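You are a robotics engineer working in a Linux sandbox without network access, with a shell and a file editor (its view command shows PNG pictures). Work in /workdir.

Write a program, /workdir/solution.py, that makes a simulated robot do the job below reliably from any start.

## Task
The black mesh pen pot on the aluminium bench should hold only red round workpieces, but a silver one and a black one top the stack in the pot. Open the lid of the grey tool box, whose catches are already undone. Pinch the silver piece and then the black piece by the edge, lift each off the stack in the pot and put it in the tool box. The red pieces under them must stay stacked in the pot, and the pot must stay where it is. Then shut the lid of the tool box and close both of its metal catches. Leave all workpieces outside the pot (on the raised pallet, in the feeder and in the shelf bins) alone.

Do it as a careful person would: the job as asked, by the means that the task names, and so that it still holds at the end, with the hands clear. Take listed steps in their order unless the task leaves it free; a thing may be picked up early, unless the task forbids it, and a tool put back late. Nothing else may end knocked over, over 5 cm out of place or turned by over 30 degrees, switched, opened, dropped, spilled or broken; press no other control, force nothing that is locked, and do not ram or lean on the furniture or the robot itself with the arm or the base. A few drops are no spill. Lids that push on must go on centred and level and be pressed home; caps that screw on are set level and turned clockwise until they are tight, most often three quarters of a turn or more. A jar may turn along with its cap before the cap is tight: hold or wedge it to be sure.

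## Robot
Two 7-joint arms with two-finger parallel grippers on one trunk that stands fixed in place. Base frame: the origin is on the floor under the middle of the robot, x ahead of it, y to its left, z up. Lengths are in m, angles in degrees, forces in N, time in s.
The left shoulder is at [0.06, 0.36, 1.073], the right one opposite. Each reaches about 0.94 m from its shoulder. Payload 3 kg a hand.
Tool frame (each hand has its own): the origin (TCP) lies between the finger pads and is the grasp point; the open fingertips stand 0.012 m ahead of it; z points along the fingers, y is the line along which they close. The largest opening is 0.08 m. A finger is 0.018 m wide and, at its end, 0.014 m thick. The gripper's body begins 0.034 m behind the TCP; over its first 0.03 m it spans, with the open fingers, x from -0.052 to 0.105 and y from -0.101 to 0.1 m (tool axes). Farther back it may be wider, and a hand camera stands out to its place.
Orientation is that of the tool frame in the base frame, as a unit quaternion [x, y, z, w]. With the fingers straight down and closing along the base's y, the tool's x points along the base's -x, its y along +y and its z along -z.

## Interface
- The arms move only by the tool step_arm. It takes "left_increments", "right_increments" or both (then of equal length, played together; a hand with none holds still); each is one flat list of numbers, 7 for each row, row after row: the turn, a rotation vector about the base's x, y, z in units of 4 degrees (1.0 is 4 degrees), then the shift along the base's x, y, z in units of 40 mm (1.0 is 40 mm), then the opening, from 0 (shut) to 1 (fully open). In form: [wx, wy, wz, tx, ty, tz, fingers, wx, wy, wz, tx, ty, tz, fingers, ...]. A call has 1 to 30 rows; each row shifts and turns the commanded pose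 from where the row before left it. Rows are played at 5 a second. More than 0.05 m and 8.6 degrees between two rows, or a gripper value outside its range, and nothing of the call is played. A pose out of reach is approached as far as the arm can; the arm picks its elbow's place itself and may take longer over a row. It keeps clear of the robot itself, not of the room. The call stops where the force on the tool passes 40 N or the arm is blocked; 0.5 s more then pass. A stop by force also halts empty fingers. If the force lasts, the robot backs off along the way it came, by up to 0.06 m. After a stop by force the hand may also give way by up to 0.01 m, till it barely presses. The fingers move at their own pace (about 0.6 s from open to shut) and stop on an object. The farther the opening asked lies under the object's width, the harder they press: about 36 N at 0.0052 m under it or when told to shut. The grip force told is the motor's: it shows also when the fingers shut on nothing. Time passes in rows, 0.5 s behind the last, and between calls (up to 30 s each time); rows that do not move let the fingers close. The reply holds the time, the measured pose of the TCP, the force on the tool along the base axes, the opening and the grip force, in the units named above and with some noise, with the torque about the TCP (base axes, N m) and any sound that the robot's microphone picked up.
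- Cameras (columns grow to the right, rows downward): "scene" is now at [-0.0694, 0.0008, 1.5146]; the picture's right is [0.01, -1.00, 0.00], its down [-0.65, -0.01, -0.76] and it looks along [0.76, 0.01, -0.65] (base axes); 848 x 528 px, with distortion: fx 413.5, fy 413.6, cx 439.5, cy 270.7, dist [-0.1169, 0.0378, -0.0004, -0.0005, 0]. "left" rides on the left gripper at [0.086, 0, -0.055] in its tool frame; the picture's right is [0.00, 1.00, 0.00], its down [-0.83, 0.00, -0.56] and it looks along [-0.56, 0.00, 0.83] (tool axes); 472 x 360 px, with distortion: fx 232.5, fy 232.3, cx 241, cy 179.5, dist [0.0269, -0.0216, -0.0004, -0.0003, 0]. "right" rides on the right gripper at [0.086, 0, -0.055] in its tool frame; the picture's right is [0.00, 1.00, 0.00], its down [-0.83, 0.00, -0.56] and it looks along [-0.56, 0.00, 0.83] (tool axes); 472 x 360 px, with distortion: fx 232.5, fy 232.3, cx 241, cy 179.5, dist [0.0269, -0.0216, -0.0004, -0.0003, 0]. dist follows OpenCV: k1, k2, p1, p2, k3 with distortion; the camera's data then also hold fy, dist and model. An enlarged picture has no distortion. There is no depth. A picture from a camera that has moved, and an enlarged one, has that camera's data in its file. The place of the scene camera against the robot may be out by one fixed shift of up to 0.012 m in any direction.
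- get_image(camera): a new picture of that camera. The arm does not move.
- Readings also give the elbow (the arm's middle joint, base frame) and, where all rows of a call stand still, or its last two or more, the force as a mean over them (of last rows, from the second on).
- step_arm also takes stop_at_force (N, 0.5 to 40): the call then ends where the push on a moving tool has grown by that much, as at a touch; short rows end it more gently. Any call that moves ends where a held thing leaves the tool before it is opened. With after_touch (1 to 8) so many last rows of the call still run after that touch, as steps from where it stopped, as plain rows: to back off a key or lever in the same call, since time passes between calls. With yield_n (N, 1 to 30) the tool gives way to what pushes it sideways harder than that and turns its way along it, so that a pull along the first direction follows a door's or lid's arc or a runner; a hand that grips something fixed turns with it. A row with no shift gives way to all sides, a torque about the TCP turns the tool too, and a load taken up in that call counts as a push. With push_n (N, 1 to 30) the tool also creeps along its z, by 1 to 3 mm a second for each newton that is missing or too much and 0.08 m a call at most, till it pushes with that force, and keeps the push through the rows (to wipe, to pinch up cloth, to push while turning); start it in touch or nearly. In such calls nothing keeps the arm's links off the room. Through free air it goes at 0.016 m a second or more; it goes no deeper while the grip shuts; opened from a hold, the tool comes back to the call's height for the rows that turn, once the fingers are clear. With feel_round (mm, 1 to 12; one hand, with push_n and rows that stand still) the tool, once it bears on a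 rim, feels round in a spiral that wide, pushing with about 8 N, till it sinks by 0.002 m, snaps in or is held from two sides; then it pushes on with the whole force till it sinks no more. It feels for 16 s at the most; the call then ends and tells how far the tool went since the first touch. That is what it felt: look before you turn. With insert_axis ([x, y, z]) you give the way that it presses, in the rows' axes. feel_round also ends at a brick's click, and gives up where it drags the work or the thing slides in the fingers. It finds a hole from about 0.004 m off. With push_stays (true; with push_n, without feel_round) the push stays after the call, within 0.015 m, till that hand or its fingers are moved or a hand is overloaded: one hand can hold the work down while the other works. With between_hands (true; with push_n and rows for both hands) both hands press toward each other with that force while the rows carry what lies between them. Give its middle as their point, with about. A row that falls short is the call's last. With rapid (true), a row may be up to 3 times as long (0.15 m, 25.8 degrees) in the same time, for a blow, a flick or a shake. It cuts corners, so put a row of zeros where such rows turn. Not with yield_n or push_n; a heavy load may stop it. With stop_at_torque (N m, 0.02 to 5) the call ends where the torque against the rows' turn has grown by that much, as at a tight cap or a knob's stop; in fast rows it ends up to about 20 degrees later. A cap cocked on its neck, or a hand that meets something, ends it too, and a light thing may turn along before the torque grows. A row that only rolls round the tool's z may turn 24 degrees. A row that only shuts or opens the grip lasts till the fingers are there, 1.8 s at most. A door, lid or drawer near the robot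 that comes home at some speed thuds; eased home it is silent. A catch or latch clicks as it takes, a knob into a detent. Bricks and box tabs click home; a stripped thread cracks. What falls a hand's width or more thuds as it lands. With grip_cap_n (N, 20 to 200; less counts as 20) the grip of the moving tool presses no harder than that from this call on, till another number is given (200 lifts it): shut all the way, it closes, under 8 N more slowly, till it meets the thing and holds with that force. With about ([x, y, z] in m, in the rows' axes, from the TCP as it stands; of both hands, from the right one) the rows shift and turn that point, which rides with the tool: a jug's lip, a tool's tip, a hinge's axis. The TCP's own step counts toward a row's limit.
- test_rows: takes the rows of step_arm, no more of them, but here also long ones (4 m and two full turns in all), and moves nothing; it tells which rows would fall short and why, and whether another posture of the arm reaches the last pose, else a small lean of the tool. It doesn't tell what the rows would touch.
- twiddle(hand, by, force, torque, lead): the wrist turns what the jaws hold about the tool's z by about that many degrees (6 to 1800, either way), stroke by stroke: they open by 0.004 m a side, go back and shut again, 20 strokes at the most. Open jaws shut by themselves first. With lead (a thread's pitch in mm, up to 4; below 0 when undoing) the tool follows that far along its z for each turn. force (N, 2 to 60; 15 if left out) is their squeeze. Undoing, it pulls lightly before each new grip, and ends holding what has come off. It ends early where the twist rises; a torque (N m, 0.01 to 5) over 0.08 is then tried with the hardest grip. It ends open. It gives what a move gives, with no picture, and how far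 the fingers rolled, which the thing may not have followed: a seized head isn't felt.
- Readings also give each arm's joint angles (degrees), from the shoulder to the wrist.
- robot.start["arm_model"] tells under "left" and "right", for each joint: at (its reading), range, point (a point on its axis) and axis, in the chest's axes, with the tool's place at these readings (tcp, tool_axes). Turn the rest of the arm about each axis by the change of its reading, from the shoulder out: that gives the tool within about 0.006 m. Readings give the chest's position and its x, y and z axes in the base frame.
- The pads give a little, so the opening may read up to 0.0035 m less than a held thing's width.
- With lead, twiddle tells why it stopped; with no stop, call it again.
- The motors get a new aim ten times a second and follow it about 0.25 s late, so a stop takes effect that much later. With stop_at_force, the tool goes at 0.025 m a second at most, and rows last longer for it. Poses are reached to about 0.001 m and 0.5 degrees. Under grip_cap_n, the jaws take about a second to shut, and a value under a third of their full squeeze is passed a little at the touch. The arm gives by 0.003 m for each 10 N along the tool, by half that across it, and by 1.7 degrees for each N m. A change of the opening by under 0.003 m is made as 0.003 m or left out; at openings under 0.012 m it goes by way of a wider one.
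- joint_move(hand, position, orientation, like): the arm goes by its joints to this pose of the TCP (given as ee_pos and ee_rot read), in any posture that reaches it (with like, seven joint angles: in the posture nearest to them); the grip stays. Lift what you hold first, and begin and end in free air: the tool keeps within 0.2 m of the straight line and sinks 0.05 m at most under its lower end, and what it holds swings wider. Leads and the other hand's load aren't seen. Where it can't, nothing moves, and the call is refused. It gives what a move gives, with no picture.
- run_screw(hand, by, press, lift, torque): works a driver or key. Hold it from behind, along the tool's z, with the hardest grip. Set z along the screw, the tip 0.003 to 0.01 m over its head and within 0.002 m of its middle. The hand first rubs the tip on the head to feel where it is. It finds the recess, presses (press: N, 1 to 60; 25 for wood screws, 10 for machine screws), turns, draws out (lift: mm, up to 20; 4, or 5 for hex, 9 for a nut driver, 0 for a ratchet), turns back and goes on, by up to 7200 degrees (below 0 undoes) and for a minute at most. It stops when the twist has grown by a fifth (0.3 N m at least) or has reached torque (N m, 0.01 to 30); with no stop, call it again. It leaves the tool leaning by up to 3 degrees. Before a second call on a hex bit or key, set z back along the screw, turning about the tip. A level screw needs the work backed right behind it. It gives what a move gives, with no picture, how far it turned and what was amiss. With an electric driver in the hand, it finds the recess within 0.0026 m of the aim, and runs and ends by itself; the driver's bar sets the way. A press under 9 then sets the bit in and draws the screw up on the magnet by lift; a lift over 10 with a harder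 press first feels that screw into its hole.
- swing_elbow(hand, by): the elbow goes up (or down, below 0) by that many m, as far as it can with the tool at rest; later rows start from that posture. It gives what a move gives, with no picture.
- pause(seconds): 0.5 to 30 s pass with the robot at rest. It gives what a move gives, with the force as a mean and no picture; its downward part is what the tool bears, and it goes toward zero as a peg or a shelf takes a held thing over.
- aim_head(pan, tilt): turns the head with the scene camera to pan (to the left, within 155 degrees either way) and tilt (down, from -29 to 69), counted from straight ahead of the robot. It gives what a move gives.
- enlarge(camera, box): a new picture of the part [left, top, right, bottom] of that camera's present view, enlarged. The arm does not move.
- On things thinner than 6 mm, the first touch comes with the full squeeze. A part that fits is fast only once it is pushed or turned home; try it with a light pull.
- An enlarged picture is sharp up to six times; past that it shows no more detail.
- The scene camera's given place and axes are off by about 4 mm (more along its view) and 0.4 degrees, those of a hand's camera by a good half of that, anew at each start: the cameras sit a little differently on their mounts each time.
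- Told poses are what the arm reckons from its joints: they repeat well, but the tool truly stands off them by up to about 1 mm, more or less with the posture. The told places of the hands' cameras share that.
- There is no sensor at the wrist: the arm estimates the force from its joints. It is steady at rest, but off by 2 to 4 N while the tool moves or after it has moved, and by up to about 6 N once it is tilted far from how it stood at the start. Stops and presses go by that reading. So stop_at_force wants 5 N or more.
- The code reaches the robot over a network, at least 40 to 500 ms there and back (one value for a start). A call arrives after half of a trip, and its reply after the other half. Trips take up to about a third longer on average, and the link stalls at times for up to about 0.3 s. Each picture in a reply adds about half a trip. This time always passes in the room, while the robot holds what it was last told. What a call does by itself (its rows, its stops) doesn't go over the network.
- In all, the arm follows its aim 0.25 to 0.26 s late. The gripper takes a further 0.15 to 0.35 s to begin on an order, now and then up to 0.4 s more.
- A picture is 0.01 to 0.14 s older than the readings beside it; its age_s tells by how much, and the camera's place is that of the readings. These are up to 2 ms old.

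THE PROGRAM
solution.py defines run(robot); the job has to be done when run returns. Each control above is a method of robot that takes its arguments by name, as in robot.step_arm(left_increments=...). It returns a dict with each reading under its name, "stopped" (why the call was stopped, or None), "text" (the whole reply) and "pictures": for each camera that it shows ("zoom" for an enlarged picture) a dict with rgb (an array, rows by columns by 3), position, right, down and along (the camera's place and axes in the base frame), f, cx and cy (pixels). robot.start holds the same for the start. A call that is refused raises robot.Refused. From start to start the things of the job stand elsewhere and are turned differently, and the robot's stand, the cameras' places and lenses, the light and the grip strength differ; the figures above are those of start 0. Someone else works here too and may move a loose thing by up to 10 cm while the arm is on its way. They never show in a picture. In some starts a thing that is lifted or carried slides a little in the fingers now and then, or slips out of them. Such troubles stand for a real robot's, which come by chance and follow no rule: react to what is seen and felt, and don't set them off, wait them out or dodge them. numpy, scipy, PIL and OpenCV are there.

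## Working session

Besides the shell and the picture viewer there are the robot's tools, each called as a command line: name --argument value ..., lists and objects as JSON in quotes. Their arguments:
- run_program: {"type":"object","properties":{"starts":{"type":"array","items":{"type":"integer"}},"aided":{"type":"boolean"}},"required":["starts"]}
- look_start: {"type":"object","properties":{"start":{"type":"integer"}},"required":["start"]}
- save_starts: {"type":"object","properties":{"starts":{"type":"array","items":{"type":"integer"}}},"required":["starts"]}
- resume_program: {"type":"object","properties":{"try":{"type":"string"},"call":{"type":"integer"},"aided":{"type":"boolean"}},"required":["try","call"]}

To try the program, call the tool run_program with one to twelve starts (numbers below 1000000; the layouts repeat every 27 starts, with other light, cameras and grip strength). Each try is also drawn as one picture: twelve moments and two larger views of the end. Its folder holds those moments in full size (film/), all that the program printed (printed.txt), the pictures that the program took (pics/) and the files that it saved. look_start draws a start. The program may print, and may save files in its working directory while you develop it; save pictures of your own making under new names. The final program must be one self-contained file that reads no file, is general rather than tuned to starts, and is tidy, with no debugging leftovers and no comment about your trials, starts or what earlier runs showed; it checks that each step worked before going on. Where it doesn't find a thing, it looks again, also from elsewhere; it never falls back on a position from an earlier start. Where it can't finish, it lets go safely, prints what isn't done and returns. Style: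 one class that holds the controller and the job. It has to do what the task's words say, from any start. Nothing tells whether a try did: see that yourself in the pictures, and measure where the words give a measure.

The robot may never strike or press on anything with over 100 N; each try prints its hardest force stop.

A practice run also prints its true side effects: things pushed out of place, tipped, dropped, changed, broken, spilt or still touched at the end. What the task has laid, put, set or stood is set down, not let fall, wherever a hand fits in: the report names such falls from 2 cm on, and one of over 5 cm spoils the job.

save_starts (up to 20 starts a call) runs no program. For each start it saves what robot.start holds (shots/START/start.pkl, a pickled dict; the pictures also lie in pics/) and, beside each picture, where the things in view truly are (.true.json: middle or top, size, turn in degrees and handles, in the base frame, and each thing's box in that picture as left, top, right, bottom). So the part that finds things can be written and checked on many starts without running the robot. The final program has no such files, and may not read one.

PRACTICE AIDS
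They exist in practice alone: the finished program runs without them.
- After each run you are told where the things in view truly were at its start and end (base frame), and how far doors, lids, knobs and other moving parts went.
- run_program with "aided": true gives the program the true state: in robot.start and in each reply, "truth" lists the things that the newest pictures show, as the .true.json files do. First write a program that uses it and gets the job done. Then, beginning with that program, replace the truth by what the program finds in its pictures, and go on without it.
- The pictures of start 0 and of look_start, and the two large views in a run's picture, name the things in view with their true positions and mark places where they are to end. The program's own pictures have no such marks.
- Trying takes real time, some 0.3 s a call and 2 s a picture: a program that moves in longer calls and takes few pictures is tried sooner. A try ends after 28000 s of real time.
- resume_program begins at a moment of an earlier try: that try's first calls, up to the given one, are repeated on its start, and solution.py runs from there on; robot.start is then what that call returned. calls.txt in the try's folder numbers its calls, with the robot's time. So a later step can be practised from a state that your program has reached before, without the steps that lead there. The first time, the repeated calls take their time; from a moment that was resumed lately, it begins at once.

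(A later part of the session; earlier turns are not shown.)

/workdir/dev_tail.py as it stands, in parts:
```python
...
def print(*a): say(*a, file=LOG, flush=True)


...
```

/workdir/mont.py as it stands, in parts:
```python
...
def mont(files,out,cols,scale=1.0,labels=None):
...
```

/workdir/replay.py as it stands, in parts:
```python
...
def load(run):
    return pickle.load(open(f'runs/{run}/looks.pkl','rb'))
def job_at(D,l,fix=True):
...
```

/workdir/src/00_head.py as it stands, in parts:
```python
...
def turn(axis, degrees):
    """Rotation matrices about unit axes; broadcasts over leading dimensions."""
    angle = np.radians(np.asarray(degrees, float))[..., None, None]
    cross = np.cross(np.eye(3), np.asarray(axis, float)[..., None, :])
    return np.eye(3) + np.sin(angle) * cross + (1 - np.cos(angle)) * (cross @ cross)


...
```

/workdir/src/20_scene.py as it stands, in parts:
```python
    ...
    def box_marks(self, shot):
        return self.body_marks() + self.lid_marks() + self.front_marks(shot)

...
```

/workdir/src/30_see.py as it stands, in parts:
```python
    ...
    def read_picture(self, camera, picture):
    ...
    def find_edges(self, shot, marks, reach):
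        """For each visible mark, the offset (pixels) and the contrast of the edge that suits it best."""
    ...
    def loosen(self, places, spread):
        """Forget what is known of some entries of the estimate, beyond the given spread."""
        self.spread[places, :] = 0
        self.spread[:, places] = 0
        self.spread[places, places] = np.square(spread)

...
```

```bash
cd /workdir; cat src/50_routes* src/60_move*
```

```text
    # ------------------------------------------------------------------ routes of the tool

    def make_route(self, part, points, axes, opening, touches, cost, lid=None):
        """A route given in a part's frame, in the base frame."""
        points = self.locate(part, np.array(points))
        axes = np.broadcast_to(self.frame(part)[0] @ axes, (len(points), 3, 3))
        return Record(points=points, axes=axes, opening=opening, touches=touches, cost=cost, lid=lid)

    def lid_route(self, end, roll, lean_shut, lean_open, standoff):
        """Pinch the lid's tab by its ends and swing it to an angle; the tab turns between the pads."""
        angles = np.append(np.linspace(self.state[LID], end + np.sign(self.state[LID] - end) * 3, 11), end)
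        leans = lean_shut + (lean_open - lean_shut) * angles / LID_OPEN
        swing, axes = turn(EY, angles), turn(EY, -leans) @ DOWN
        points = HINGE + apply(swing, TAB - HINGE) - apply(axes, (-0.006, 0, 0.009))
        tips = points[:, None] + apply(axes[:, None], np.linspace(FINGERTIP * [-1, 0, 1], FINGERTIP * [1, 0, 1], 10))
        tips = (tips - HINGE) @ swing + HINGE
        too_deep = np.where(tips[..., 2] > LID_FOOT, tips[..., 0] + HALF_U + 0.0005, 0).max(1)
        points -= np.maximum(too_deep, 0)[:, None] * swing[..., 0]
        points = [points[0] - standoff * axes[0, :, 2], *points, points[-1] - 0.035 * axes[-1, :, 2]]
        keep = [0, *range(len(angles)), -1]
        cost = ((lean_shut - 38) / 25) ** 2 + (max(lean_open + 15, 0) / 25) ** 2 + 0.3 * (roll != 0) + 15 * (0.07 - standoff)
        return self.make_route('body', points, axes[keep] @ turn(EZ, roll), FULL_WIDTH, ('box',), cost, angles[keep])

    def catch_route(self, catch, roll, lean, side_lean, finger):
        """Bring a finger (0: both, shut) under a catch's lip and tip the catch up till it snaps over."""
        axes = turn(EX, side_lean) @ turn(EY, -lean) @ DOWN @ turn(EZ, roll)
        corners = FINGERTIP * np.array([(-1, -1, 1), (-1, 1, 1), (1, -1, 1), (1, 1, 1)])
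        if finger:
            corners[:, 1] = (corners[:, 1] + finger * (FULL_WIDTH + FINGERTIP[1])) / 2
        corners = apply(axes, corners)
        facing = unit(np.cross(axes[:, 2], EY))
        leading = np.exp((corners @ facing - (corners @ facing).max()) / 0.0007)
        contact = leading @ corners / leading.sum() - 0.010 * axes[:, 2]
        swing = turn(-EY, np.linspace(CATCH_OPEN, 2, 8))
        points = apply(swing, (-CATCH_LIP, 0, CATCH_LENGTH - 0.001)) - contact
        too_deep = ((points[:, None] + corners) @ swing)[..., 0].max(1) + CATCH_FACE
        points -= np.maximum(too_deep, 0)[:, None] * swing[..., 0]
        under = points[0] - 0.016 * EZ
        points = [under - 0.085 * axes[:, 2], under - 0.04 * axes[:, 2], under, *points,
                  points[-1] - 0.025 * EX - 0.035 * axes[:, 2]]
        cost = ((lean - 38) / 13) ** 2 + (side_lean / 35) ** 2 + 0.4 * abs(np.sin(np.radians(roll))) + 0.8 * abs(finger)
        if finger * axes[0, 1] < -0.01:
            cost = np.inf
        return self.make_route('body', points + self.catch_pivot(catch), axes, abs(finger) * FULL_WIDTH, ('box',), cost)

    def pick_route(self, part, top, depth, yaw, lean):
        """Come down on a piece whose top is at a height, till the fingertips are `depth` under it."""
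        axes = turn(EZ, yaw) @ turn(EY, -lean) @ DOWN
        shift = np.clip(lean / 15, -1, 1) * 0.005
        corner = FINGERTIP * [np.sign(lean), 0, 1]
        grip = -(axes @ (shift, 0, FINGERTIP[2])) * [1, 1, 0] + (top - depth - (axes @ corner)[2]) * EZ
        points = [grip - back * axes[:, 2] for back in (0.07, 0.03, 0)]
        points += [grip - back * axes[:, 2] + 0.004 * EZ for back in (0, 0.025, 0.07)]
        route = self.make_route(part, points, axes, 0.056, ('pot', 'bench'), (lean / 14) ** 2)
        route.held, route.upright = ((top - PIECE_HEIGHT / 2) * EZ - grip) @ axes, axes[2]
        return route

    def stow_route(self, held, upright, u, v, yaw, lean, side_lean):
        """Set a piece on the box's floor; `held` is its middle and `upright` its axis, in the tool frame."""
        axes = turn(EZ, yaw) @ turn(EY, -lean) @ turn(EX, side_lean) @ DOWN
        tilt = np.arccos(min(abs((axes @ upright)[2]), 1))
        middle = np.array([u, v, WALL + PIECE_HEIGHT / 2 * np.cos(tilt) + PIECE_RADIUS * np.sin(tilt)])
        point = middle - axes @ held
        points = [point + height * unit(EZ - axes[:, 2]) for height in (0.15, 0.10, 0.06)] + [point + 0.02 * EZ, point]
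        route = self.make_route('body', points, axes, 0.056, ('box', 'bench'), (np.degrees(tilt) / 12) ** 2)
        route.middle = middle
        return route

    def lid_plans(self, end):
        choices = list(itertools.product([end], (0, 180), (22, 28, 34, 41, 50), (-50, -35, -20, -5, 8, 18), (0.07, 0.04)))
        return self.choose(self.lid_route, choices)

    def catch_plans(self, catch):
        choices = list(itertools.product([catch], (0, 180, 90, -90, 35, -35, 145, -145), (28, 34, 41, 50),
                                         range(-48, 49, 16), (0, -1, 1)))
        return self.choose(self.catch_route, choices)

    def pick_plans(self, part, top, depth):
        choices = list(itertools.product([part], [top], [depth], range(0, 360, 12), range(-40, 41, 8)))
        return self.choose(self.pick_route, choices)

    def stow_plans(self, hand, held, upright):
        choices = [(held, upright, u, v, yaw + skew, lean, side_lean) for u, v, yaw, skew, lean, side_lean in itertools.product(
            (-0.055, -0.04, -0.025, -0.01, 0.01, 0.025, 0.04), (-0.075, -0.03, 0.03, 0.075), (0, 180), (0,), range(-24, 25, 8), (0, -14, 14))]
        return self.choose(self.stow_route, choices, [hand])

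    def carry_plans(self, part, top, depth):
        """Ways to pick a piece up, ranked together with the best way to stow it afterwards."""
        plans, tried = [], set()
        for plan in self.pick_plans(part, top, depth):
            if plans and plan.cost > plans[0].cost - 1:
                break
            if (plan.hand, plan.choice[-1]) not in tried:
                tried.add((plan.hand, plan.choice[-1]))
                route = self.pick_route(*plan.choice)
                for stow in self.stow_plans(plan.hand, route.held, route.upright)[:1]:
                    plan.cost += stow.cost
                    plans = sorted(plans + [plan], key=lambda known: known.cost)
        return plans

    # ------------------------------------------------------------------ motion

    def command(self, control, **arguments):
        """Call a control of the robot that gives readings; tell whether it ran to its end."""
        try:
            self.reading = getattr(self.robot, control)(**arguments)
        except self.robot.Refused as refusal:
            raise self.Trouble(f'{control} was refused: {refusal}') from None
        return not self.reading['stopped']

    def follow(self, hand, points, axes, speed=0.1, **options):
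        """Lead the tool through poses at a speed (m/s); tell whether it went without a stop."""
        point, tool = self.pose(hand)
        rows = []
        for next_point, next_tool in zip(points, axes):
            shift, spin = next_point - point, np.degrees(turn_between(tool, next_tool))
            count = int(max(length(shift) / (speed * ROW_TIME), length(spin) / ROW_TURN)) + 1
            rows += [[*spin / count / ROW_TURN, *shift / count / ROW_SHIFT, self.opening[hand] / FULL_WIDTH]] * count
            point, tool = next_point, next_tool
        return all(self.command('step_arm', **{hand + '_increments': chunk.ravel().tolist()}, **options)
                   for chunk in np.array_split(np.array(rows), (len(rows) - 1) // MOST_ROWS + 1))

    def move(self, hand, points, axes, speed=0.1, **options):
        """Lead the tool through poses and make sure that it arrives."""
        if not self.follow(hand, points, axes, speed, **options):
            raise self.Trouble(f'the {hand} hand was stopped: {self.reading["stopped"]}')
        point, tool = self.pose(hand)
        if length(points[-1] - point) > 0.007 or length(turn_between(tool, axes[-1])) > np.radians(4):
            raise self.Trouble(f'the {hand} hand fell short of its aim')

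    def settle(self, hand, point, axes):
        """Take out what is left of the error in the tool's place."""
        for _ in range(2):
            if length(point - self.pose(hand)[0]) > 0.0007:
                self.move(hand, [point], [axes])

    def grip(self, hand, opening, **options):
        """Move the fingers, and give the width that they then have."""
        self.opening[hand] = opening
        self.command('step_arm', **{hand + '_increments': [0.0] * 6 + [opening / FULL_WIDTH]}, **options)
        return self.reading[hand + '_width']

    def travel(self, hand, goal):
        """Bring an arm to a posture through free air."""
        path = self.find_path(hand, goal)
        self.way_out[hand] = None
        for start, end in zip(path, path[1:]):
            count = int(np.abs((end - start) * [1, 1, 1, 1, 1, 1, 0.5]).max() / 35) + 1
            for joints in np.linspace(start, end, count + 1)[1:]:
                point, axes = self.chain(hand, joints)[:2]
                if not self.command('joint_move', hand=hand, position=point.tolist(), like=joints.tolist(),
                                    orientation=Rotation.from_matrix(axes).as_quat().tolist()):
                    raise self.Trouble(f'the {hand} arm was stopped: {self.reading["stopped"]}')
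                self.check_hold(hand)

    def park(self, hand):
        if np.abs(self.joints(hand) - self.rest[hand]).max() > 8:
            self.travel(hand, self.rest[hand])

    def check_hold(self, hand):
        if self.held[hand] is not None and abs(self.reading[hand + '_width'] - 2 * PIECE_RADIUS) > 0.006:
            self.held[hand] = None
            raise self.Trouble('the piece is not between the fingers')
```

```bash
cd /workdir; cat src/70_look* src/80_job*; cat dev_tail.py
```

```text
    # ------------------------------------------------------------------ finding things

    def look(self, *cameras):
        return [self.read_picture(camera, self.robot.get_image(camera=camera)['pictures'][camera]) for camera in cameras]

    def calibrate(self, shot):
        """Find how a hand's camera sits on its mount, from the fingers in its picture."""
        marks = self.finger_marks(shot)
        shifts = np.array(list(itertools.product(np.linspace(-0.006, 0.006, 13), repeat=3))) * [1, 1, 1.3]
        self.state[CAMERA[shot.camera][:3]] = -shifts[np.argmax(self.scan(shot, marks, shifts @ shot.axes, 1.0))]
        self.refine(shot, marks, 0.001)

    def fit(self, shots, outline, slack):
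        """Fit an outline to pictures; give the share of its marks that then agree with them."""
        for shot in shots:
            self.refine(shot, outline(shot), slack)
        matched, total = self.agreement(shots, outline)
        return matched / (total + 10)

    def best_guess(self, places, guesses, spread, judge):
        """Keep, of some guesses at entries of the estimate, the one that `judge()` rates best."""
        before, results = (self.state, self.spread), []
        for guess in guesses:
            self.state, self.spread = before[0].copy(), before[1].copy()
            self.state[places] = guess
            self.loosen(places, spread)
            results.append((judge(), self.state, self.spread))
        rating, self.state, self.spread = max(results, key=lambda result: result[0], default=(0, *before))
        return rating

    def find_box(self, shots):
        """Search the bench for the box; tell whether it was found."""
        def judge():
            share = self.fit(shots, self.box_marks, 0.012)
            matched, total = self.agreement(shots, self.front_marks)
            return share + 0.2 * (matched - 0.55 * total) / (total + 30)

        self.box_found = True
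        poses = self.search_box(shots[:1], WORK_MIDDLE, WORK_REACH, np.arange(0, 180, 3.0))
        guesses = [pose + [0, 0, flip] for pose in poses for flip in (0, 180)]
        self.box_found = self.best_guess(BOX, guesses, [0.02, 0.02, 4], judge) > 0.6
        return self.box_found

    def bench_grid(self, reach, cell):
        ticks = np.arange(-reach, reach, cell)
        return np.stack(np.broadcast_arrays(WORK_MIDDLE[0] + ticks[:, None], WORK_MIDDLE[1] + ticks, self.state[BENCH]), -1)

    def find_pot(self, shots):
        """Search the bench for a column of red pieces with the pot's outline round it."""
        grid, guesses = self.bench_grid(WORK_REACH, 0.003), []
        self.pot_found = True
        for shot in shots:
            surface = grid + PIECE_RADIUS * unit((shot.eye - grid) * [1, 1, 0])
            places = grid[np.min([self.tint(shot, surface + z * EZ, [0]) for z in (0.04, 0.055, 0.075)], axis=0) > 0.12]
            if len(places):
                self.state[POT] = np.median(places[:, :2], axis=0)
                scores = self.scan(shot, self.pot_marks(shot), places - self.frame('pot')[1], 1.0)
                guesses.append(places[np.argmax(scores), :2])
        self.pot_found = self.best_guess(POT, guesses, 0.01, lambda: self.fit(shots, self.pot_marks, 0.008)) > 0.55
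        return self.pot_found

    def find_panel(self, shots):
        """Search the bench for the control box's row of a green key, a blue key and a yellow collar."""
        grid, yaws, best = self.bench_grid(WORK_REACH + 0.2, 0.003), np.arange(0, 360, 2.0), 0.08
        collar = STOP_COLLAR + 0.019 * apply(turn(EZ, np.arange(0, 360, 45)), EX)
        for shot in shots:
            green = self.tint(shot, grid + GREEN_KEY, [1])
            places = grid[green > 0.04][:, None]
            if not len(places):
                continue
            blue = self.tint(shot, places + turn(EZ, yaws) @ BLUE_KEY, [2])
            yellow = np.mean([self.tint(shot, places + turn(EZ, yaws) @ point, [0, 1]) for point in collar], axis=0)
            scores = np.cbrt(green[green > 0.04][:, None] * blue * yellow)
            place, yaw = np.unravel_index(np.argmax(scores), scores.shape)
            if scores[place, yaw] > best:
                best, self.state[PANEL], self.panel_found = scores[place, yaw], (*places[place, 0, :2], yaws[yaw]), True
        return self.panel_found

    def survey(self):
        """With both arms out of the way, find the box and the pot."""
        for hand in HANDS:
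            self.park(hand)
        shots = self.look('scene', *HANDS)
        if not self.find_box(shots):
            raise self.Trouble('the tool box was not found')
        self.find_panel(shots)
        if not self.find_pot(shots):
            raise self.Trouble('the pen pot was not found')

    def watch_box(self, hand):
        """Fit the box from close by."""
        self.loosen(BOX, [0.004, 0.004, 1.0])
        if self.fit(self.look(hand), self.box_marks, 0.008) < 0.5:
            raise self.Trouble('the tool box is not as it was')

    def watch_pot(self, hand):
        """Fit the pot and the stack from close by."""
        self.loosen(POT, 0.004)
        self.loosen(LEAN, 0.002)
        if self.fit(self.look(hand), self.pot_marks, 0.006) < 0.5:
            raise self.Trouble('the pen pot is not as it was')

    # ------------------------------------------------------------------ the job

    def approach(self, plans, route, watch):
        """Bring a hand to the start of the best planned route; give the hand and the route as seen from there."""
        if not plans:
            raise self.Trouble('no arm can do this here')
        plan = plans[0]
        hand = plan.hand
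        self.park(HANDS[hand == 'left'])
        self.travel(hand, plan.path[0])
        watch(hand)
        way = route(*plan.choice)
        if length(way.points[0] - self.pose(hand)[0]) > 0.03:
            raise self.Trouble('something has been moved')
        if self.held[hand] is None and self.opening[hand] != way.opening:
            self.grip(hand, way.opening, grip_cap_n=200)
        self.way_out[hand] = way.points[0], way.axes[0]
        return plan, way

    def swing_lid(self, end):
        plan, way = self.approach(self.lid_plans(end), self.lid_route, self.watch_box)
        hand = plan.hand
        self.move(hand, way.points[:1], way.axes[:1])
        self.move(hand, way.points[1:2], way.axes[1:2], stop_at_force=10)
        self.settle(hand, way.points[1], way.axes[1])
        if abs(self.grip(hand, 0, grip_cap_n=25) - TAB_WIDTH) > 0.005:
            raise self.Trouble('the fingers missed the tab of the lid')
        self.move(hand, way.points[2:-2], way.axes[2:-2], speed=0.08)
        self.move(hand, way.points[-2:-1], way.axes[-2:-1], speed=0.005)
        if abs(self.reading[hand + '_width'] - TAB_WIDTH) > 0.005:
            raise self.Trouble('the lid slipped from the fingers')
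        self.grip(hand, FULL_WIDTH)
        self.move(hand, way.points[-1:], way.axes[-1:])
        self.state[LID] = LID_OPEN if end > LID_OPEN / 2 else 0
        self.watch_box(hand)

    def close_catch(self, catch):
        plan, way = self.approach(self.catch_plans(catch), self.catch_route, self.watch_box)
        hand = plan.hand
        self.move(hand, way.points[:2], way.axes[:2])
        self.move(hand, way.points[2:3], way.axes[2:3], stop_at_force=10)
        self.follow(hand, way.points[3:-1], way.axes[3:-1], stop_at_force=12)
        self.move(hand, way.points[-1:], way.axes[-1:])
        self.state[catch] = 0
        self.watch_box(hand)

    def take_piece(self, colour):
        plans = self.carry_plans('stack', self.stack_top(), GRIP_DEPTH[colour])
        plan, way = self.approach(plans, self.pick_route, self.watch_pot)
        hand = plan.hand
        self.move(hand, way.points[:2], way.axes[:2])
        self.watch_pot(hand)
        way = self.pick_route(*plan.choice)
        self.move(hand, way.points[1:3], way.axes[1:3], stop_at_force=8)
        self.settle(hand, way.points[2], way.axes[2])
        self.grip(hand, 0, grip_cap_n=200)
        self.held[hand] = way.held
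        self.check_hold(hand)
        self.move(hand, way.points[3:], way.axes[3:], speed=0.05)
        self.check_hold(hand)
        self.stacked -= 1
        self.watch_pot(hand)
        return hand, way.upright

    def stow_piece(self, colour, hand, upright):
        plan, way = self.approach(self.stow_plans(hand, self.held[hand], upright), self.stow_route, self.watch_box)
        self.move(hand, way.points[:-1], way.axes[:-1], speed=0.06)
        self.check_hold(hand)
        self.follow(hand, way.points[-1:] - 0.004 * EZ, way.axes[-1:], speed=0.012, stop_at_force=6)
        if self.pose(hand)[0][2] > way.points[-1][2] + 0.012:
            raise self.Trouble('the hand met something in the box')
        self.grip(hand, way.opening)
        self.held[hand] = None
        self.move(hand, way.points[-2::-1], way.axes[-2::-1])
        self.stowed[colour] = way.middle
        self.watch_box(hand)

    def work(self):
        for hand in HANDS:
            self.calibrate(self.read_picture(hand, self.reading['pictures'][hand]))
        self.command('aim_head', pan=0, tilt=48)
        self.survey()
        self.swing_lid(LID_OPEN - 1)
        for colour in ('silver', 'black'):
            self.stow_piece(colour, *self.take_piece(colour))
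        self.swing_lid(0)
        for catch in CATCHES:
            self.close_catch(catch)
        for hand in HANDS:
            self.park(hand)


def run(robot):
    Job(robot).work()


import pickle, time, traceback
OVERRIDE = True
LOG = open('log.txt', 'w'); say = print
def print(*a): say(*a, file=LOG, flush=True)


class Tap:
    """Development only: records every call and reply."""
    def __init__(s, robot):
        s.r, s.start, s.Refused, s.log, s.truth, s.n = robot, robot.start, robot.Refused, [], {}, 0
        s.note(robot.start)
    def note(s, reply):
        T = reply.get('truth')
        if T is not None:
            T = T['things'] if isinstance(T, dict) else T
            s.pieces = [t for t in T if t['name'] == 'round workpiece']
            s.truth.update({t['name']: t for t in T})
    def __getattr__(s, name):
        def call(**k):
            s.n += 1
            try:
                reply = getattr(s.r, name)(**k)
            except s.Refused as e:
                print('   REFUSED', s.n, name, e); raise
            s.note(reply); s.last = reply
            odd = [l for l in reply['text'].split('\n') if l and not l.startswith(('time_s', 'left_', 'right_', 'chest', 'head pan', 'left joints', 'right joints'))] if name in ('step_arm', 'joint_move', 'pause') else []
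            if odd: print('   #%d %s t=%.1f' % (s.n, name, reply['time_s']), ' / '.join(odd)[:300])
            return reply
        return call


class Dev(Job):
    def true_box(s):
        T = s.robot.truth
        if 'tool box lid' not in T: return None
        lid = T['tool box lid']; a = np.array(lid['axis'], float); piv = np.array(lid['pivot'])
        yaw = np.degrees(np.arctan2(-a[0], a[1]))
        if 'tool box' in T:
            yaw = (yaw + (T['tool box']['yaw'] - yaw + 45) % 90 - 45 + yaw) / 2
        u = turn(EZ, yaw)[:2, 0]; c = piv[:2] - 0.104 * u
        if 'tool box' in T: c = (c + np.array(T['tool box']['centre'][:2]) + 0.002 * u) / 2
        return np.array([*c, yaw])
    def report(s, tag, pot=False):
        tb = s.true_box() if s.aided else None; T = s.robot.truth
        line = '%s #%d t=%.0f share %.2f' % (tag, s.robot.n, s.reading['time_s'], s.share)
        if tb is not None and tag != 'pot':
            e = np.append(s.state[BOX[:2]] - tb[:2], 0) @ turn(EZ, tb[2])
            line += ' box err uv %s yaw %.2f' % (np.round(e[:2] * 1e3, 1), (s.state[2] - tb[2] + 180) % 360 - 180)
            line += ' lid %s catches %s' % (T['tool box lid'].get('now'), [T.get('tool box %s catch' % h, {}).get('now') for h in HANDS])
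            if OVERRIDE: s.state[BOX] = tb; s.box_found = True
        elif tag != 'pot': line += ' box %s lid %.0f' % (np.round(s.state[BOX], 3), s.state[LID])
        if pot and s.aided:
            P = [t for t in s.robot.pieces if t['centre'][2] > 0.80 and t['centre'][2] < 0.92]
            held = [s.pose(h)[0] for h in HANDS if s.held[h] is not None]
            P = [t for t in P if not held or length(np.array(t['centre']) - held[0]) > 0.03]
            if P:
                top = max(P, key=lambda t: t['centre'][2])
                line += ' stack err %s lean %s topz %.3f' % (np.round((s.frame('stack')[1][:2] - top['centre'][:2]) * 1e3, 1), np.round(s.state[LEAN] * 1e3, 1), top['centre'][2])
                if OVERRIDE: s.state[POT] = top['centre'][:2]; s.state[LEAN] = 0; s.pot_found = True
        elif pot: line += ' pot %s lean %s n %d' % (np.round(s.state[POT], 3), np.round(s.state[LEAN] * 1e3, 1), s.stacked)
        for h in HANDS:
            if s.held[h] is not None and s.aided:
                p, R = s.pose(h)
                line += ''.join(' HELD off %s tilt %s' % (np.round(((t['centre'] - p) @ R - s.held[h]) * 1e3, 1), t['tilt']) for t in s.robot.pieces if length(t['centre'] - p) < 0.04)
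        if tag == 'survey': line += ' panel %s %s' % (s.panel_found, np.round(s.state[PANEL], 3))
        line += ' bench %.1f' % ((s.state[BENCH] - 0.78) * 1e3)
        if OVERRIDE and s.aided: s.state[BENCH] = 0.78
        print(line)
    def fit(s, *a):
        s.share = super().fit(*a); return s.share
    def look(s, *cameras):
        shots = []
        for c in cameras:
            r = s.robot.get_image(camera=c)
            s.looks.append(dict(camera=c, n=s.robot.n, tag=s.tag, picture=r['pictures'][c], truth=r.get('truth'), state=s.state.copy(), spread=s.spread.copy(), stacked=s.stacked,
                                held=dict(s.held), stowed=dict(s.stowed), reading={k: v for k, v in s.reading.items() if k not in ('pictures', 'truth', 'text')}))
            shots.append(s.read_picture(c, r['pictures'][c]))
        return shots
    def wrap(s, tag, f, a, pot):
        s.tag = tag
        try: r = f(*a)
        except s.Trouble as t:
            print('  look trouble:', t); r = None
            if not (OVERRIDE and s.aided):
                s.report(tag, pot); raise
        s.report(tag, pot); return r
    def survey(s, *a): return s.wrap('survey', super().survey, a, True)
    def watch_box(s, *a): return s.wrap('box', super().watch_box, a, False)
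    def watch_pot(s, *a): return s.wrap('pot', super().watch_pot, a, True)
    def approach(s, plans, route, *a):
        if plans:
            p = plans[0]; print('PLAN', route.__name__, p.hand, 'cost %.1f' % p.cost, [round(c, 3) for c in p.choice if np.isscalar(c) and not isinstance(c, str)], np.round(p.info).astype(int).tolist() if hasattr(p, 'info') else '')
        return super().approach(plans, route, *a)
    def grip(s, hand, opening, **k):
        w = super().grip(hand, opening, **k); print('  grip #%d' % s.robot.n, opening, '->', w, s.reading[hand + '_grasp_force'], 'at', s.reading[hand + '_ee_pos'], 'F', s.reading[hand + '_force']); return w
    def travel(s, hand, goal):
        super().travel(hand, goal); d = np.abs(s.joints(hand) - goal).max()
        if d > 3: print('  travel posture off by %.1f' % d, np.round(s.joints(hand) - goal))


def run(robot):
    job = Dev(Tap(robot)); job.looks = []; job.aided = 'truth' in robot.start; job.share = 0; job.tag = ''
    start = dict(robot.start)
    try:
        job.work()
    except Exception:
        print(traceback.format_exc()[-900:])
    print('END t=%.0f calls %d cpu %.0f' % (job.reading['time_s'], job.robot.n, time.process_time()))
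    pickle.dump(dict(start=start, looks=job.looks), open('looks.pkl', 'wb'))
```

View /workdir/start0/pics/000_scene.png

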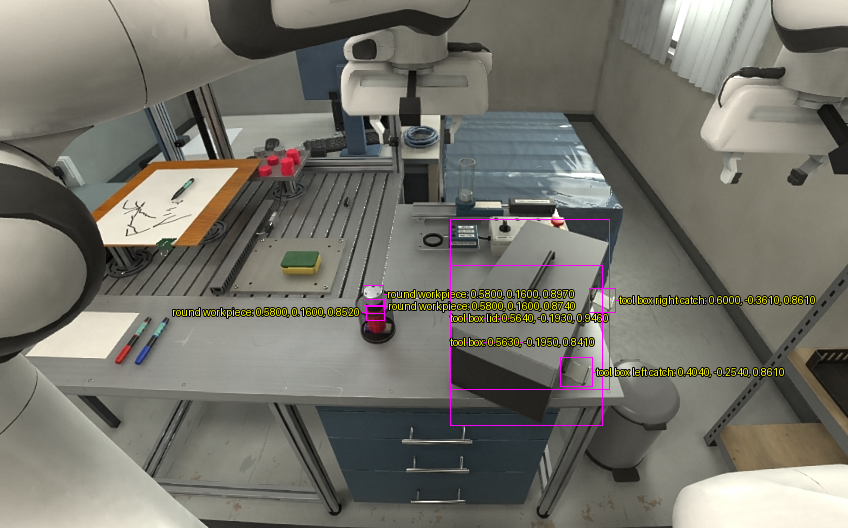

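```bash
cd /workdir; cat replay.py plandev.py survdev.py mont.py; ls runs; ls runs/012_start12 runs/012_start12/pics | head -60; cat runs/012_start12/log.txt; cat runs/012_start12/printed.txt
```

```text
from plandev import *
def load(run):
    return pickle.load(open(f'runs/{run}/looks.pkl','rb'))
def job_at(D,l,fix=True):
    j=Job(Record(start=D['start'])); j.reading=l['reading']; st=l['state']; sp=l['spread']
    if len(st)==37:
        keep=[*range(13),*range(17,41)]; a=np.zeros(41); a[keep]=st; b=np.eye(41)*1e-8; b[np.ix_(keep,keep)]=sp; st,sp=a,b
    j.state=np.zeros(len(j.state)); j.state[:len(st)]=st; j.spread[:len(st),:len(st)]=sp
    j.stacked=l['stacked']; j.held=dict(l['held']); j.stowed=dict(l['stowed'])
    j.box_found=j.pot_found=l['tag']!='survey'; j.panel_found=abs(j.state[PANEL]).sum()>0
    return j
import pickle,json,time,sys,glob
src=''.join(open(f).read() for f in sorted(glob.glob('src/[0-9]*.py')))
exec(src)
def truth(s):
    th={}
    for c in ['scene','left','right']:
        for t in json.load(open(f'shots/{s}/pics/000_{c}.true.json'))['things']: th[t['name']]=t
    a=np.array(th['tool box lid']['pivot'])-th['tool box lid']['handles'][0]; yaw=np.degrees(np.arctan2(a[1],a[0]))
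    return np.array([*th['tool box lid']['centre'][:2],yaw]),np.array(th['round workpiece']['centre'][:2])
def setq(j,h,q):
    j.reading[h+'_joint angles']=q; p,R=j.chain(h,q)[:2]; j.reading[h+'_ee_pos']=p; j.reading[h+'_ee_rot']=Rotation.from_matrix(R).as_quat()
def trial(s,box=None,pot=None,quiet=False):
    d=pickle.load(open(f'shots/{s}/start.pkl','rb')); j=Job(Record(start=d)); tb,tp=truth(s)
    j.state[BOX]=tb if box is None else box; j.state[POT]=tp if pot is None else pot; j.box_found=j.pot_found=True
    a=-45 if s in(3,20) else 0; j.state[PANEL]=[*(tp+(turn(EZ,a)@[0.338,-0.382,0])[:2]),a]; j.panel_found=True
    for h in HANDS: setq(j,h,j.rest[h])
    out=[];t=time.time();worst=[0]
    def go(name,plans,route,skip):
        if not plans: out.append(name+' NONE'); worst[0]=99; return None
        p=plans[0]; o=HANDS[p.hand=='left']; n=0
        try:
            if abs(j.joints(o)-j.rest[o]).max()>1: j.find_path(o,j.rest[o]); setq(j,o,j.rest[o])
            n=len(j.find_path(p.hand,p.path[0]))-1
        except Job.Trouble: n='NOPATH'; worst[0]=99
        setq(j,p.hand,p.path[-1]); worst[0]=max(worst[0],p.cost)
        out.append(f"{name} {p.hand[0].upper()} {p.cost:.1f} ({','.join('%g'%round(c,3) for c in p.choice[skip:])}) {n} {np.round(p.info).astype(int).tolist()}"); return p
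    go('open',j.lid_plans(104),j.lid_route,1); j.state[LID]=105
    for name,depth in(('s',0.014),('b',0.0065)):
        p=go('pick',j.carry_plans('stack',j.stack_top(),depth),j.pick_route,3)
        if p is None: continue
        r=j.pick_route(*p.choice); h=p.hand; j.held[h]=r.held; j.stacked-=1
        p=go('stow',j.stow_plans(h,r.held,r.upright),j.stow_route,2); j.held[h]=None
        if p: j.stowed[name]=j.stow_route(*p.choice).middle; setq(j,h,p.path[0])
    go('shut',j.lid_plans(0),j.lid_route,1); j.state[LID]=0
    for c in CATCHES: go('catch',j.catch_plans(c),j.catch_route,1); j.state[c]=0
    if not quiet: print(s,'%.0fs'%(time.time()-t),' | '.join(out),flush=True)
    return worst[0],out
if __name__=='__main__':
    for s in map(int,sys.argv[1:] or range(27)): trial(s)
from plandev import *
for s in map(int,sys.argv[1:] or range(27)):
    d=pickle.load(open(f'shots/{s}/start.pkl','rb')); j=Job(Record(start=d)); tb,tp=truth(s); t=time.time()
    shots=[j.read_picture(c,d['pictures'][c]) for c in CAMERA]
    for sh in shots[1:]: j.calibrate(sh)
    fb=j.find_box(shots); a=j.agreement(shots,j.box_marks); f=j.agreement(shots,j.front_marks); t1=time.time()-t
    fp=j.find_pot(shots); b=j.agreement(shots,j.pot_marks)
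    print(s,'%.1f %.1f'%(t1,time.time()-t),fb,np.round([*((j.state[:2]-tb[:2])*1e3),(j.state[2]-tb[2]+180)%360-180],1),'%.2f front %d/%d'%(a[0]/a[1],*f),fp,np.round((j.state[POT]-tp)*1e3,1),'%d/%d'%b,'bench %.1f'%((j.state[BENCH]-.78)*1e3),flush=True)
import sys,cv2,numpy as np
def mont(files,out,cols,scale=1.0,labels=None):
    ims=[]
    for i,f in enumerate(files):
        im=cv2.imread(f) if isinstance(f,str) else f
        im=cv2.resize(im,None,fx=scale,fy=scale,interpolation=cv2.INTER_AREA if scale<1 else cv2.INTER_CUBIC)
        if labels: cv2.putText(im,str(labels[i]),(5,20),0,0.7,(0,255,255),2)
        ims.append(im)
    h=max(i.shape[0] for i in ims);w=max(i.shape[1] for i in ims)
    rows=(len(ims)+cols-1)//cols
    M=np.zeros((rows*h,cols*w,3),np.uint8)
    for i,im in enumerate(ims): M[(i//cols)*h:(i//cols)*h+im.shape[0],(i%cols)*w:(i%cols)*w+im.shape[1]]=im
    cv2.imwrite(out,M)
if __name__=='__main__':
    mont(sys.argv[4:],sys.argv[1],int(sys.argv[2]),float(sys.argv[3]),[f.split('/')[-1][:-4] for f in sys.argv[4:]])
003_start1
004_start1
005_start23
006_start23
007_start23
008_start23
009_start23
010_start1
010_start15
010_start16
010_start2
010_start3
010_start9
011_start1
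012_start0
012_start12
012_start14
012_start20
012_start26
012_start29
012_start42
012_start8
013_start0
014_start23
runs/012_start12:
calls.txt
film
film.png
log.txt
looks.pkl
pics
printed.txt
solution.py

runs/012_start12/pics:
000_left.json
000_left.png
000_right.json
000_right.png
000_scene.json
000_scene.png
007_scene.json
007_scene.png
008_left.json
008_left.png
009_right.json
009_right.png
014_right.json
014_right.png
027_right.json
027_right.png
032_right.json
032_right.png
036_right.json
036_right.png
042_right.json
042_right.png
survey #8 t=10 share 0.79 box err uv [3.3 0.1] yaw -0.14 lid -0.0 catches [100.0, 100.0] stack err [-0.9  1.2] lean [ 0. -0.] topz 0.897 panel True [ 0.817 -0.179  2.   ] bench -0.3
PLAN lid_route right cost 1.3 [104.0, 0, 50, -20, 0.07] [20, 134, 102, 49]
box #12 t=22 share 0.77 box err uv [3.2 0.9] yaw -0.22 lid -0.0 catches [100.0, 100.0] bench 1.4
  grip #16 0 -> 0.0699 26.5 at [0.5647, -0.2443, 0.9104] F [1.5, 1.2, 0.2]
  grip #19 0.08 -> 0.08 0.1 at [0.4594, 0.0082, 1.1161] F [0.2, -0.2, 0.4]
box #21 t=42 share 0.64 box err uv [1.1 1.9] yaw -0.20 lid 105.0 catches [100.0, 100.0] bench -0.5
PLAN pick_route right cost 2.8 [0.128, 0.014, 84, 0] [22, 55, 54, 34]
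pot #25 t=52 share 0.72 stack err [-0.8  0.4] lean [0.2 0.6] topz 0.897 bench 0.0
  grip #26 0.056 -> 0.0559 0.1 at [0.4795, 0.2094, 0.9762] F [1.1, 0.0, -0.7]
pot #28 t=56 share 0.70 stack err [-0.6 -0.2] lean [-0.   0.4] topz 0.897 bench -0.0
  grip #31 0 -> 0.039 43.0 at [0.48, 0.2105, 0.9066] F [0.9, 0.1, -0.3]
pot #33 t=64 share 0.81 stack err [-0.8 -0.1] lean [0.1 0.5] topz 0.874 HELD off [ 0.2 -0.1 10.6] tilt 1 bench -0.0
PLAN stow_route right cost 2.3 [0.04, -0.03, 0, 8, 0] [12, 51, 207, 46]
   #35 joint_move t=68.0 heard: thud / stopped (right hand): the held thing left the tool; the commanded pose is now the measured one
w_piece
    plan, way = self.approach(self.stow_plans(hand, self.held[hand], upright), self.stow_route, self.watch_box)
                ~~~~~~~~~~~~~^^^^^^^^^^^^^^^^^^^^^^^^^^^^^^^^^^^^^^^^^^^^^^^^^^^^^^^^^^^^^^^^^^^^^^^^^^^^^^^^^^
  File "solution.py", line 1177, in approach
    return super().approach(plans, route, *a)
           ~~~~~~~~~~~~~~~~^^^^^^^^^^^^^^^^^^
  File "solution.py", line 998, in approach
    self.travel(hand, plan.path[0])
    ~~~~~~~~~~~^^^^^^^^^^^^^^^^^^^^
  File "solution.py", line 1181, in travel
    super().travel(hand, goal); d = np.abs(s.joints(hand) - goal).max()
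    ~~~~~~~~~~~~~~^^^^^^^^^^^^
  File "solution.py", line 875, in travel
    raise self.Trouble(f'the {hand} arm was stopped: {self.reading["stopped"]}')
<run_path>.Job.Trouble: the right arm was stopped: stopped (right hand): the held thing left the tool; the commanded pose is now the measured one

END t=68 calls 35 cpu 9
```

```bash
cd /workdir; export OMP_NUM_THREADS=1; cat > evalbox.py <<'EOF'
from replay import *
def things(l):
    T=l['truth']; T=T['things'] if isinstance(T,dict) else T
    return T or []
def true_box(T):
    lid=T['tool box lid']; a=np.array(lid['axis'],float); piv=np.array(lid['pivot']); yaw=np.degrees(np.arctan2(-a[0],a[1]))
    if 'tool box' in T: yaw=(yaw+(T['tool box']['yaw']-yaw+45)%90-45+yaw)/2
    u=turn(EZ,yaw)[:2,0]; c=piv[:2]-0.104*u
    if 'tool box' in T: c=(c+np.array(T['tool box']['centre'][:2])+0.002*u)/2
    return np.array([*c,yaw])
def overlay(j,shot,pic,marks,scale=2):
    im=cv2.resize(pic['rgb'][...,::-1].copy(),None,fx=scale,fy=scale,interpolation=cv2.INTER_CUBIC)
    e=j.find_edges(shot,marks,4)
    if e is not None:
        ok=e.contrast*np.exp(-(e.offset/(1.2+0.001*e.scale))**2)
        for p,o in zip(e.pixels,ok): cv2.circle(im,tuple(np.int32((p+0.5)*scale-0.5)),2,(0,255,0) if o>0.5 else (0,0,255),-1)
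    return im
def berr(j,tb):
    e=np.append(j.state[:2]-tb[:2],0)@turn(EZ,tb[2]); return np.round([e[0]*1e3,e[1]*1e3,(j.state[2]-tb[2]+180)%360-180],1)
if __name__=='__main__':
    from mont import mont
    ims=[];lab=[]
    for run in sys.argv[1:]:
        D=load(run); T={}; out=[]
        for l in D['looks']:
            T.update({t['name']:t for t in things(l)})
            if l['tag']!='box': continue
            j=job_at(D,l); j.state[BENCH]=0.78; j.loosen([BENCH],0.001); tb=true_box(T); shot=j.read_picture(l['camera'],l['picture'])
            sh=j.fit([shot],j.box_marks,0.008); e=berr(j,tb)
            out.append('%d:%.2f%s'%(l['n'],sh,e.tolist()))
            if sh<0.52 or abs(e[:2]).max()>3.5: ims.append(overlay(j,shot,l['picture'],j.box_marks(shot),1.5)); lab.append('%s #%d %.2f'%(run,l['n'],sh))
        print(run,' '.join(out))
    print(len(ims)); mont(ims[:6],'v/a.png',3,1.0,lab)
EOF
python3 evalbox.py 010_start1 010_start3 010_start9 010_start16 012_start29 012_start8 012_start14 012_start26 012_start20
```

```text
010_start1 13:0.68[2.8, 1.4, 0.1] 22:0.47[2.0, -0.6, -0.3] 41:0.44[2.7, -3.0, 0.2] 46:0.55[4.6, -2.9, -0.3] 61:0.55[4.8, -0.1, -0.4] 66:0.64[6.6, 0.1, 0.4] 70:0.49[1.9, -0.2, -0.3] 79:0.56[2.2, 1.3, 0.2] 81:0.61[1.8, -0.6, -0.1] 87:0.66[2.0, 0.5, -0.2] 90:0.69[1.7, 1.8, 0.3] 96:0.64[1.9, -0.5, 0.5]
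010_start3 12:0.66[4.3, 1.9, -0.3] 20:0.49[3.3, 0.2, -0.5] 40:0.67[4.5, 2.4, 0.1] 45:0.71[4.2, 2.7, 0.1] 61:0.61[4.9, 0.0, -0.1] 66:0.68[4.7, -0.0, -0.2] 73:0.54[2.1, 0.6, 0.0] 83:0.62[3.9, 1.5, -0.1] 86:0.65[4.9, 0.4, 0.0] 92:0.69[4.6, -0.2, -0.2] 95:0.66[5.3, 2.0, -0.4] 100:0.74[4.9, 1.7, -0.1]
010_start9 11:0.87[2.4, 0.4, 0.1] 19:0.72[-0.2, -0.3, 0.1] 33:0.65[-1.4, 0.0, -0.0] 38:0.68[-2.1, 0.9, 0.0] 51:0.70[-1.7, -1.0, -0.0] 56:0.64[-1.7, -1.5, -0.1] 62:0.56[-0.0, -0.0, 0.4] 71:0.70[0.3, 1.8, 0.2] 80:0.69[1.2, -1.0, -0.0] 86:0.77[2.3, -1.2, -0.0] 90:0.73[2.5, 1.3, 0.2] 96:0.71[1.6, 0.4, 0.3]
010_start16 12:0.67[1.3, -0.3, 0.1] 22:0.57[-0.1, -0.6, -0.1] 40:0.61[-1.2, 2.1, 0.4] 45:0.68[-1.3, 2.0, 0.4] 69:0.44[5.0, 0.1, 0.2] 74:0.50[4.7, 0.5, 0.4] 81:0.61[0.0, -0.8, -0.1] 92:0.63[2.0, -1.1, -0.1] 94:0.63[2.3, -1.3, -0.6] 100:0.71[1.9, -2.3, -0.0] 103:0.71[1.5, -0.6, 0.3] 108:0.73[2.4, -0.9, -0.1]
012_start29 11:0.77[2.8, -1.7, -0.2] 19:0.66[0.5, 0.3, -0.0] 43:0.58[5.5, -0.1, -0.1] 48:0.60[5.0, -0.1, 0.0] 67:0.71[-4.2, -1.6, -0.1] 72:0.73[-0.5, -2.0, 0.5] 79:0.64[0.7, 0.4, -0.0] 87:0.65[2.0, -1.5, -0.2] 89:0.72[0.5, -2.9, -0.3] 95:0.68[1.2, -2.9, -0.3] 98:0.73[0.8, 0.3, -0.4] 103:0.67[2.3, -0.5, -0.2]
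012_start8 12:0.82[0.8, 0.2, -0.2] 22:0.71[-2.3, 0.1, -0.2] 38:0.58[3.7, 0.0, 0.2] 43:0.55[3.5, 0.0, 0.1] 56:0.62[3.2, 1.2, 0.5] 61:0.61[2.9, 0.9, 0.3] 67:0.66[1.9, 0.1, 0.1] 76:0.55[1.3, -0.1, -1.0] 84:0.76[-0.1, -1.3, -0.3] 90:0.74[-0.4, -1.2, -0.2] 92:0.72[-0.5, 0.8, -0.2] 98:0.73[0.3, 1.1, -0.2]
012_start14 13:0.64[1.5, 1.0, 0.6] 23:0.59[0.1, -1.9, 0.3] 40:0.59[6.0, -3.2, -0.0] 45:0.66[6.0, -3.3, -0.2] 61:0.60[6.8, 0.1, -0.1] 66:0.67[6.8, -0.0, -0.1] 69:0.62[0.4, -1.4, 0.1] 78:0.65[2.4, -0.8, -0.1] 82:0.69[2.8, -1.8, 0.0] 88:0.78[2.5, -1.3, -0.0] 97:0.75[1.1, 1.9, -0.1] 103:0.72[1.6, 2.0, 0.0]
012_start26 11:0.81[1.2, -0.2, 0.2] 20:0.64[-1.2, -0.9, 0.1] 36:0.60[-2.6, -0.2, 0.0] 41:0.50[-3.0, 0.8, 0.2] 54:0.73[-3.0, -2.3, 0.2] 59:0.69[-3.2, -2.7, 0.3] 64:0.59[1.1, -0.5, 0.6] 74:0.64[2.9, -1.5, 0.1] 81:0.69[1.3, -1.3, -0.3] 87:0.71[1.5, -1.5, -0.2] 91:0.79[1.6, 0.2, 0.4] 96:0.68[1.4, 0.5, 0.3]
012_start20 12:0.66[2.9, -0.5, 0.2] 20:0.47[2.6, -0.2, -0.3] 40:0.58[5.3, 1.6, 0.1] 45:0.51[2.2, 1.7, 0.1] 61:0.63[6.1, -0.9, 0.3] 66:0.62[2.3, -1.5, 0.1] 73:0.49[-0.0, -1.2, 0.4] 83:0.63[2.4, -0.4, -0.0] 86:0.66[3.2, -1.6, 0.1] 92:0.71[3.3, -0.7, -0.3] 102:0.67[2.4, 2.5, -0.1] 108:0.78[1.8, 1.9, -0.0]
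33
```

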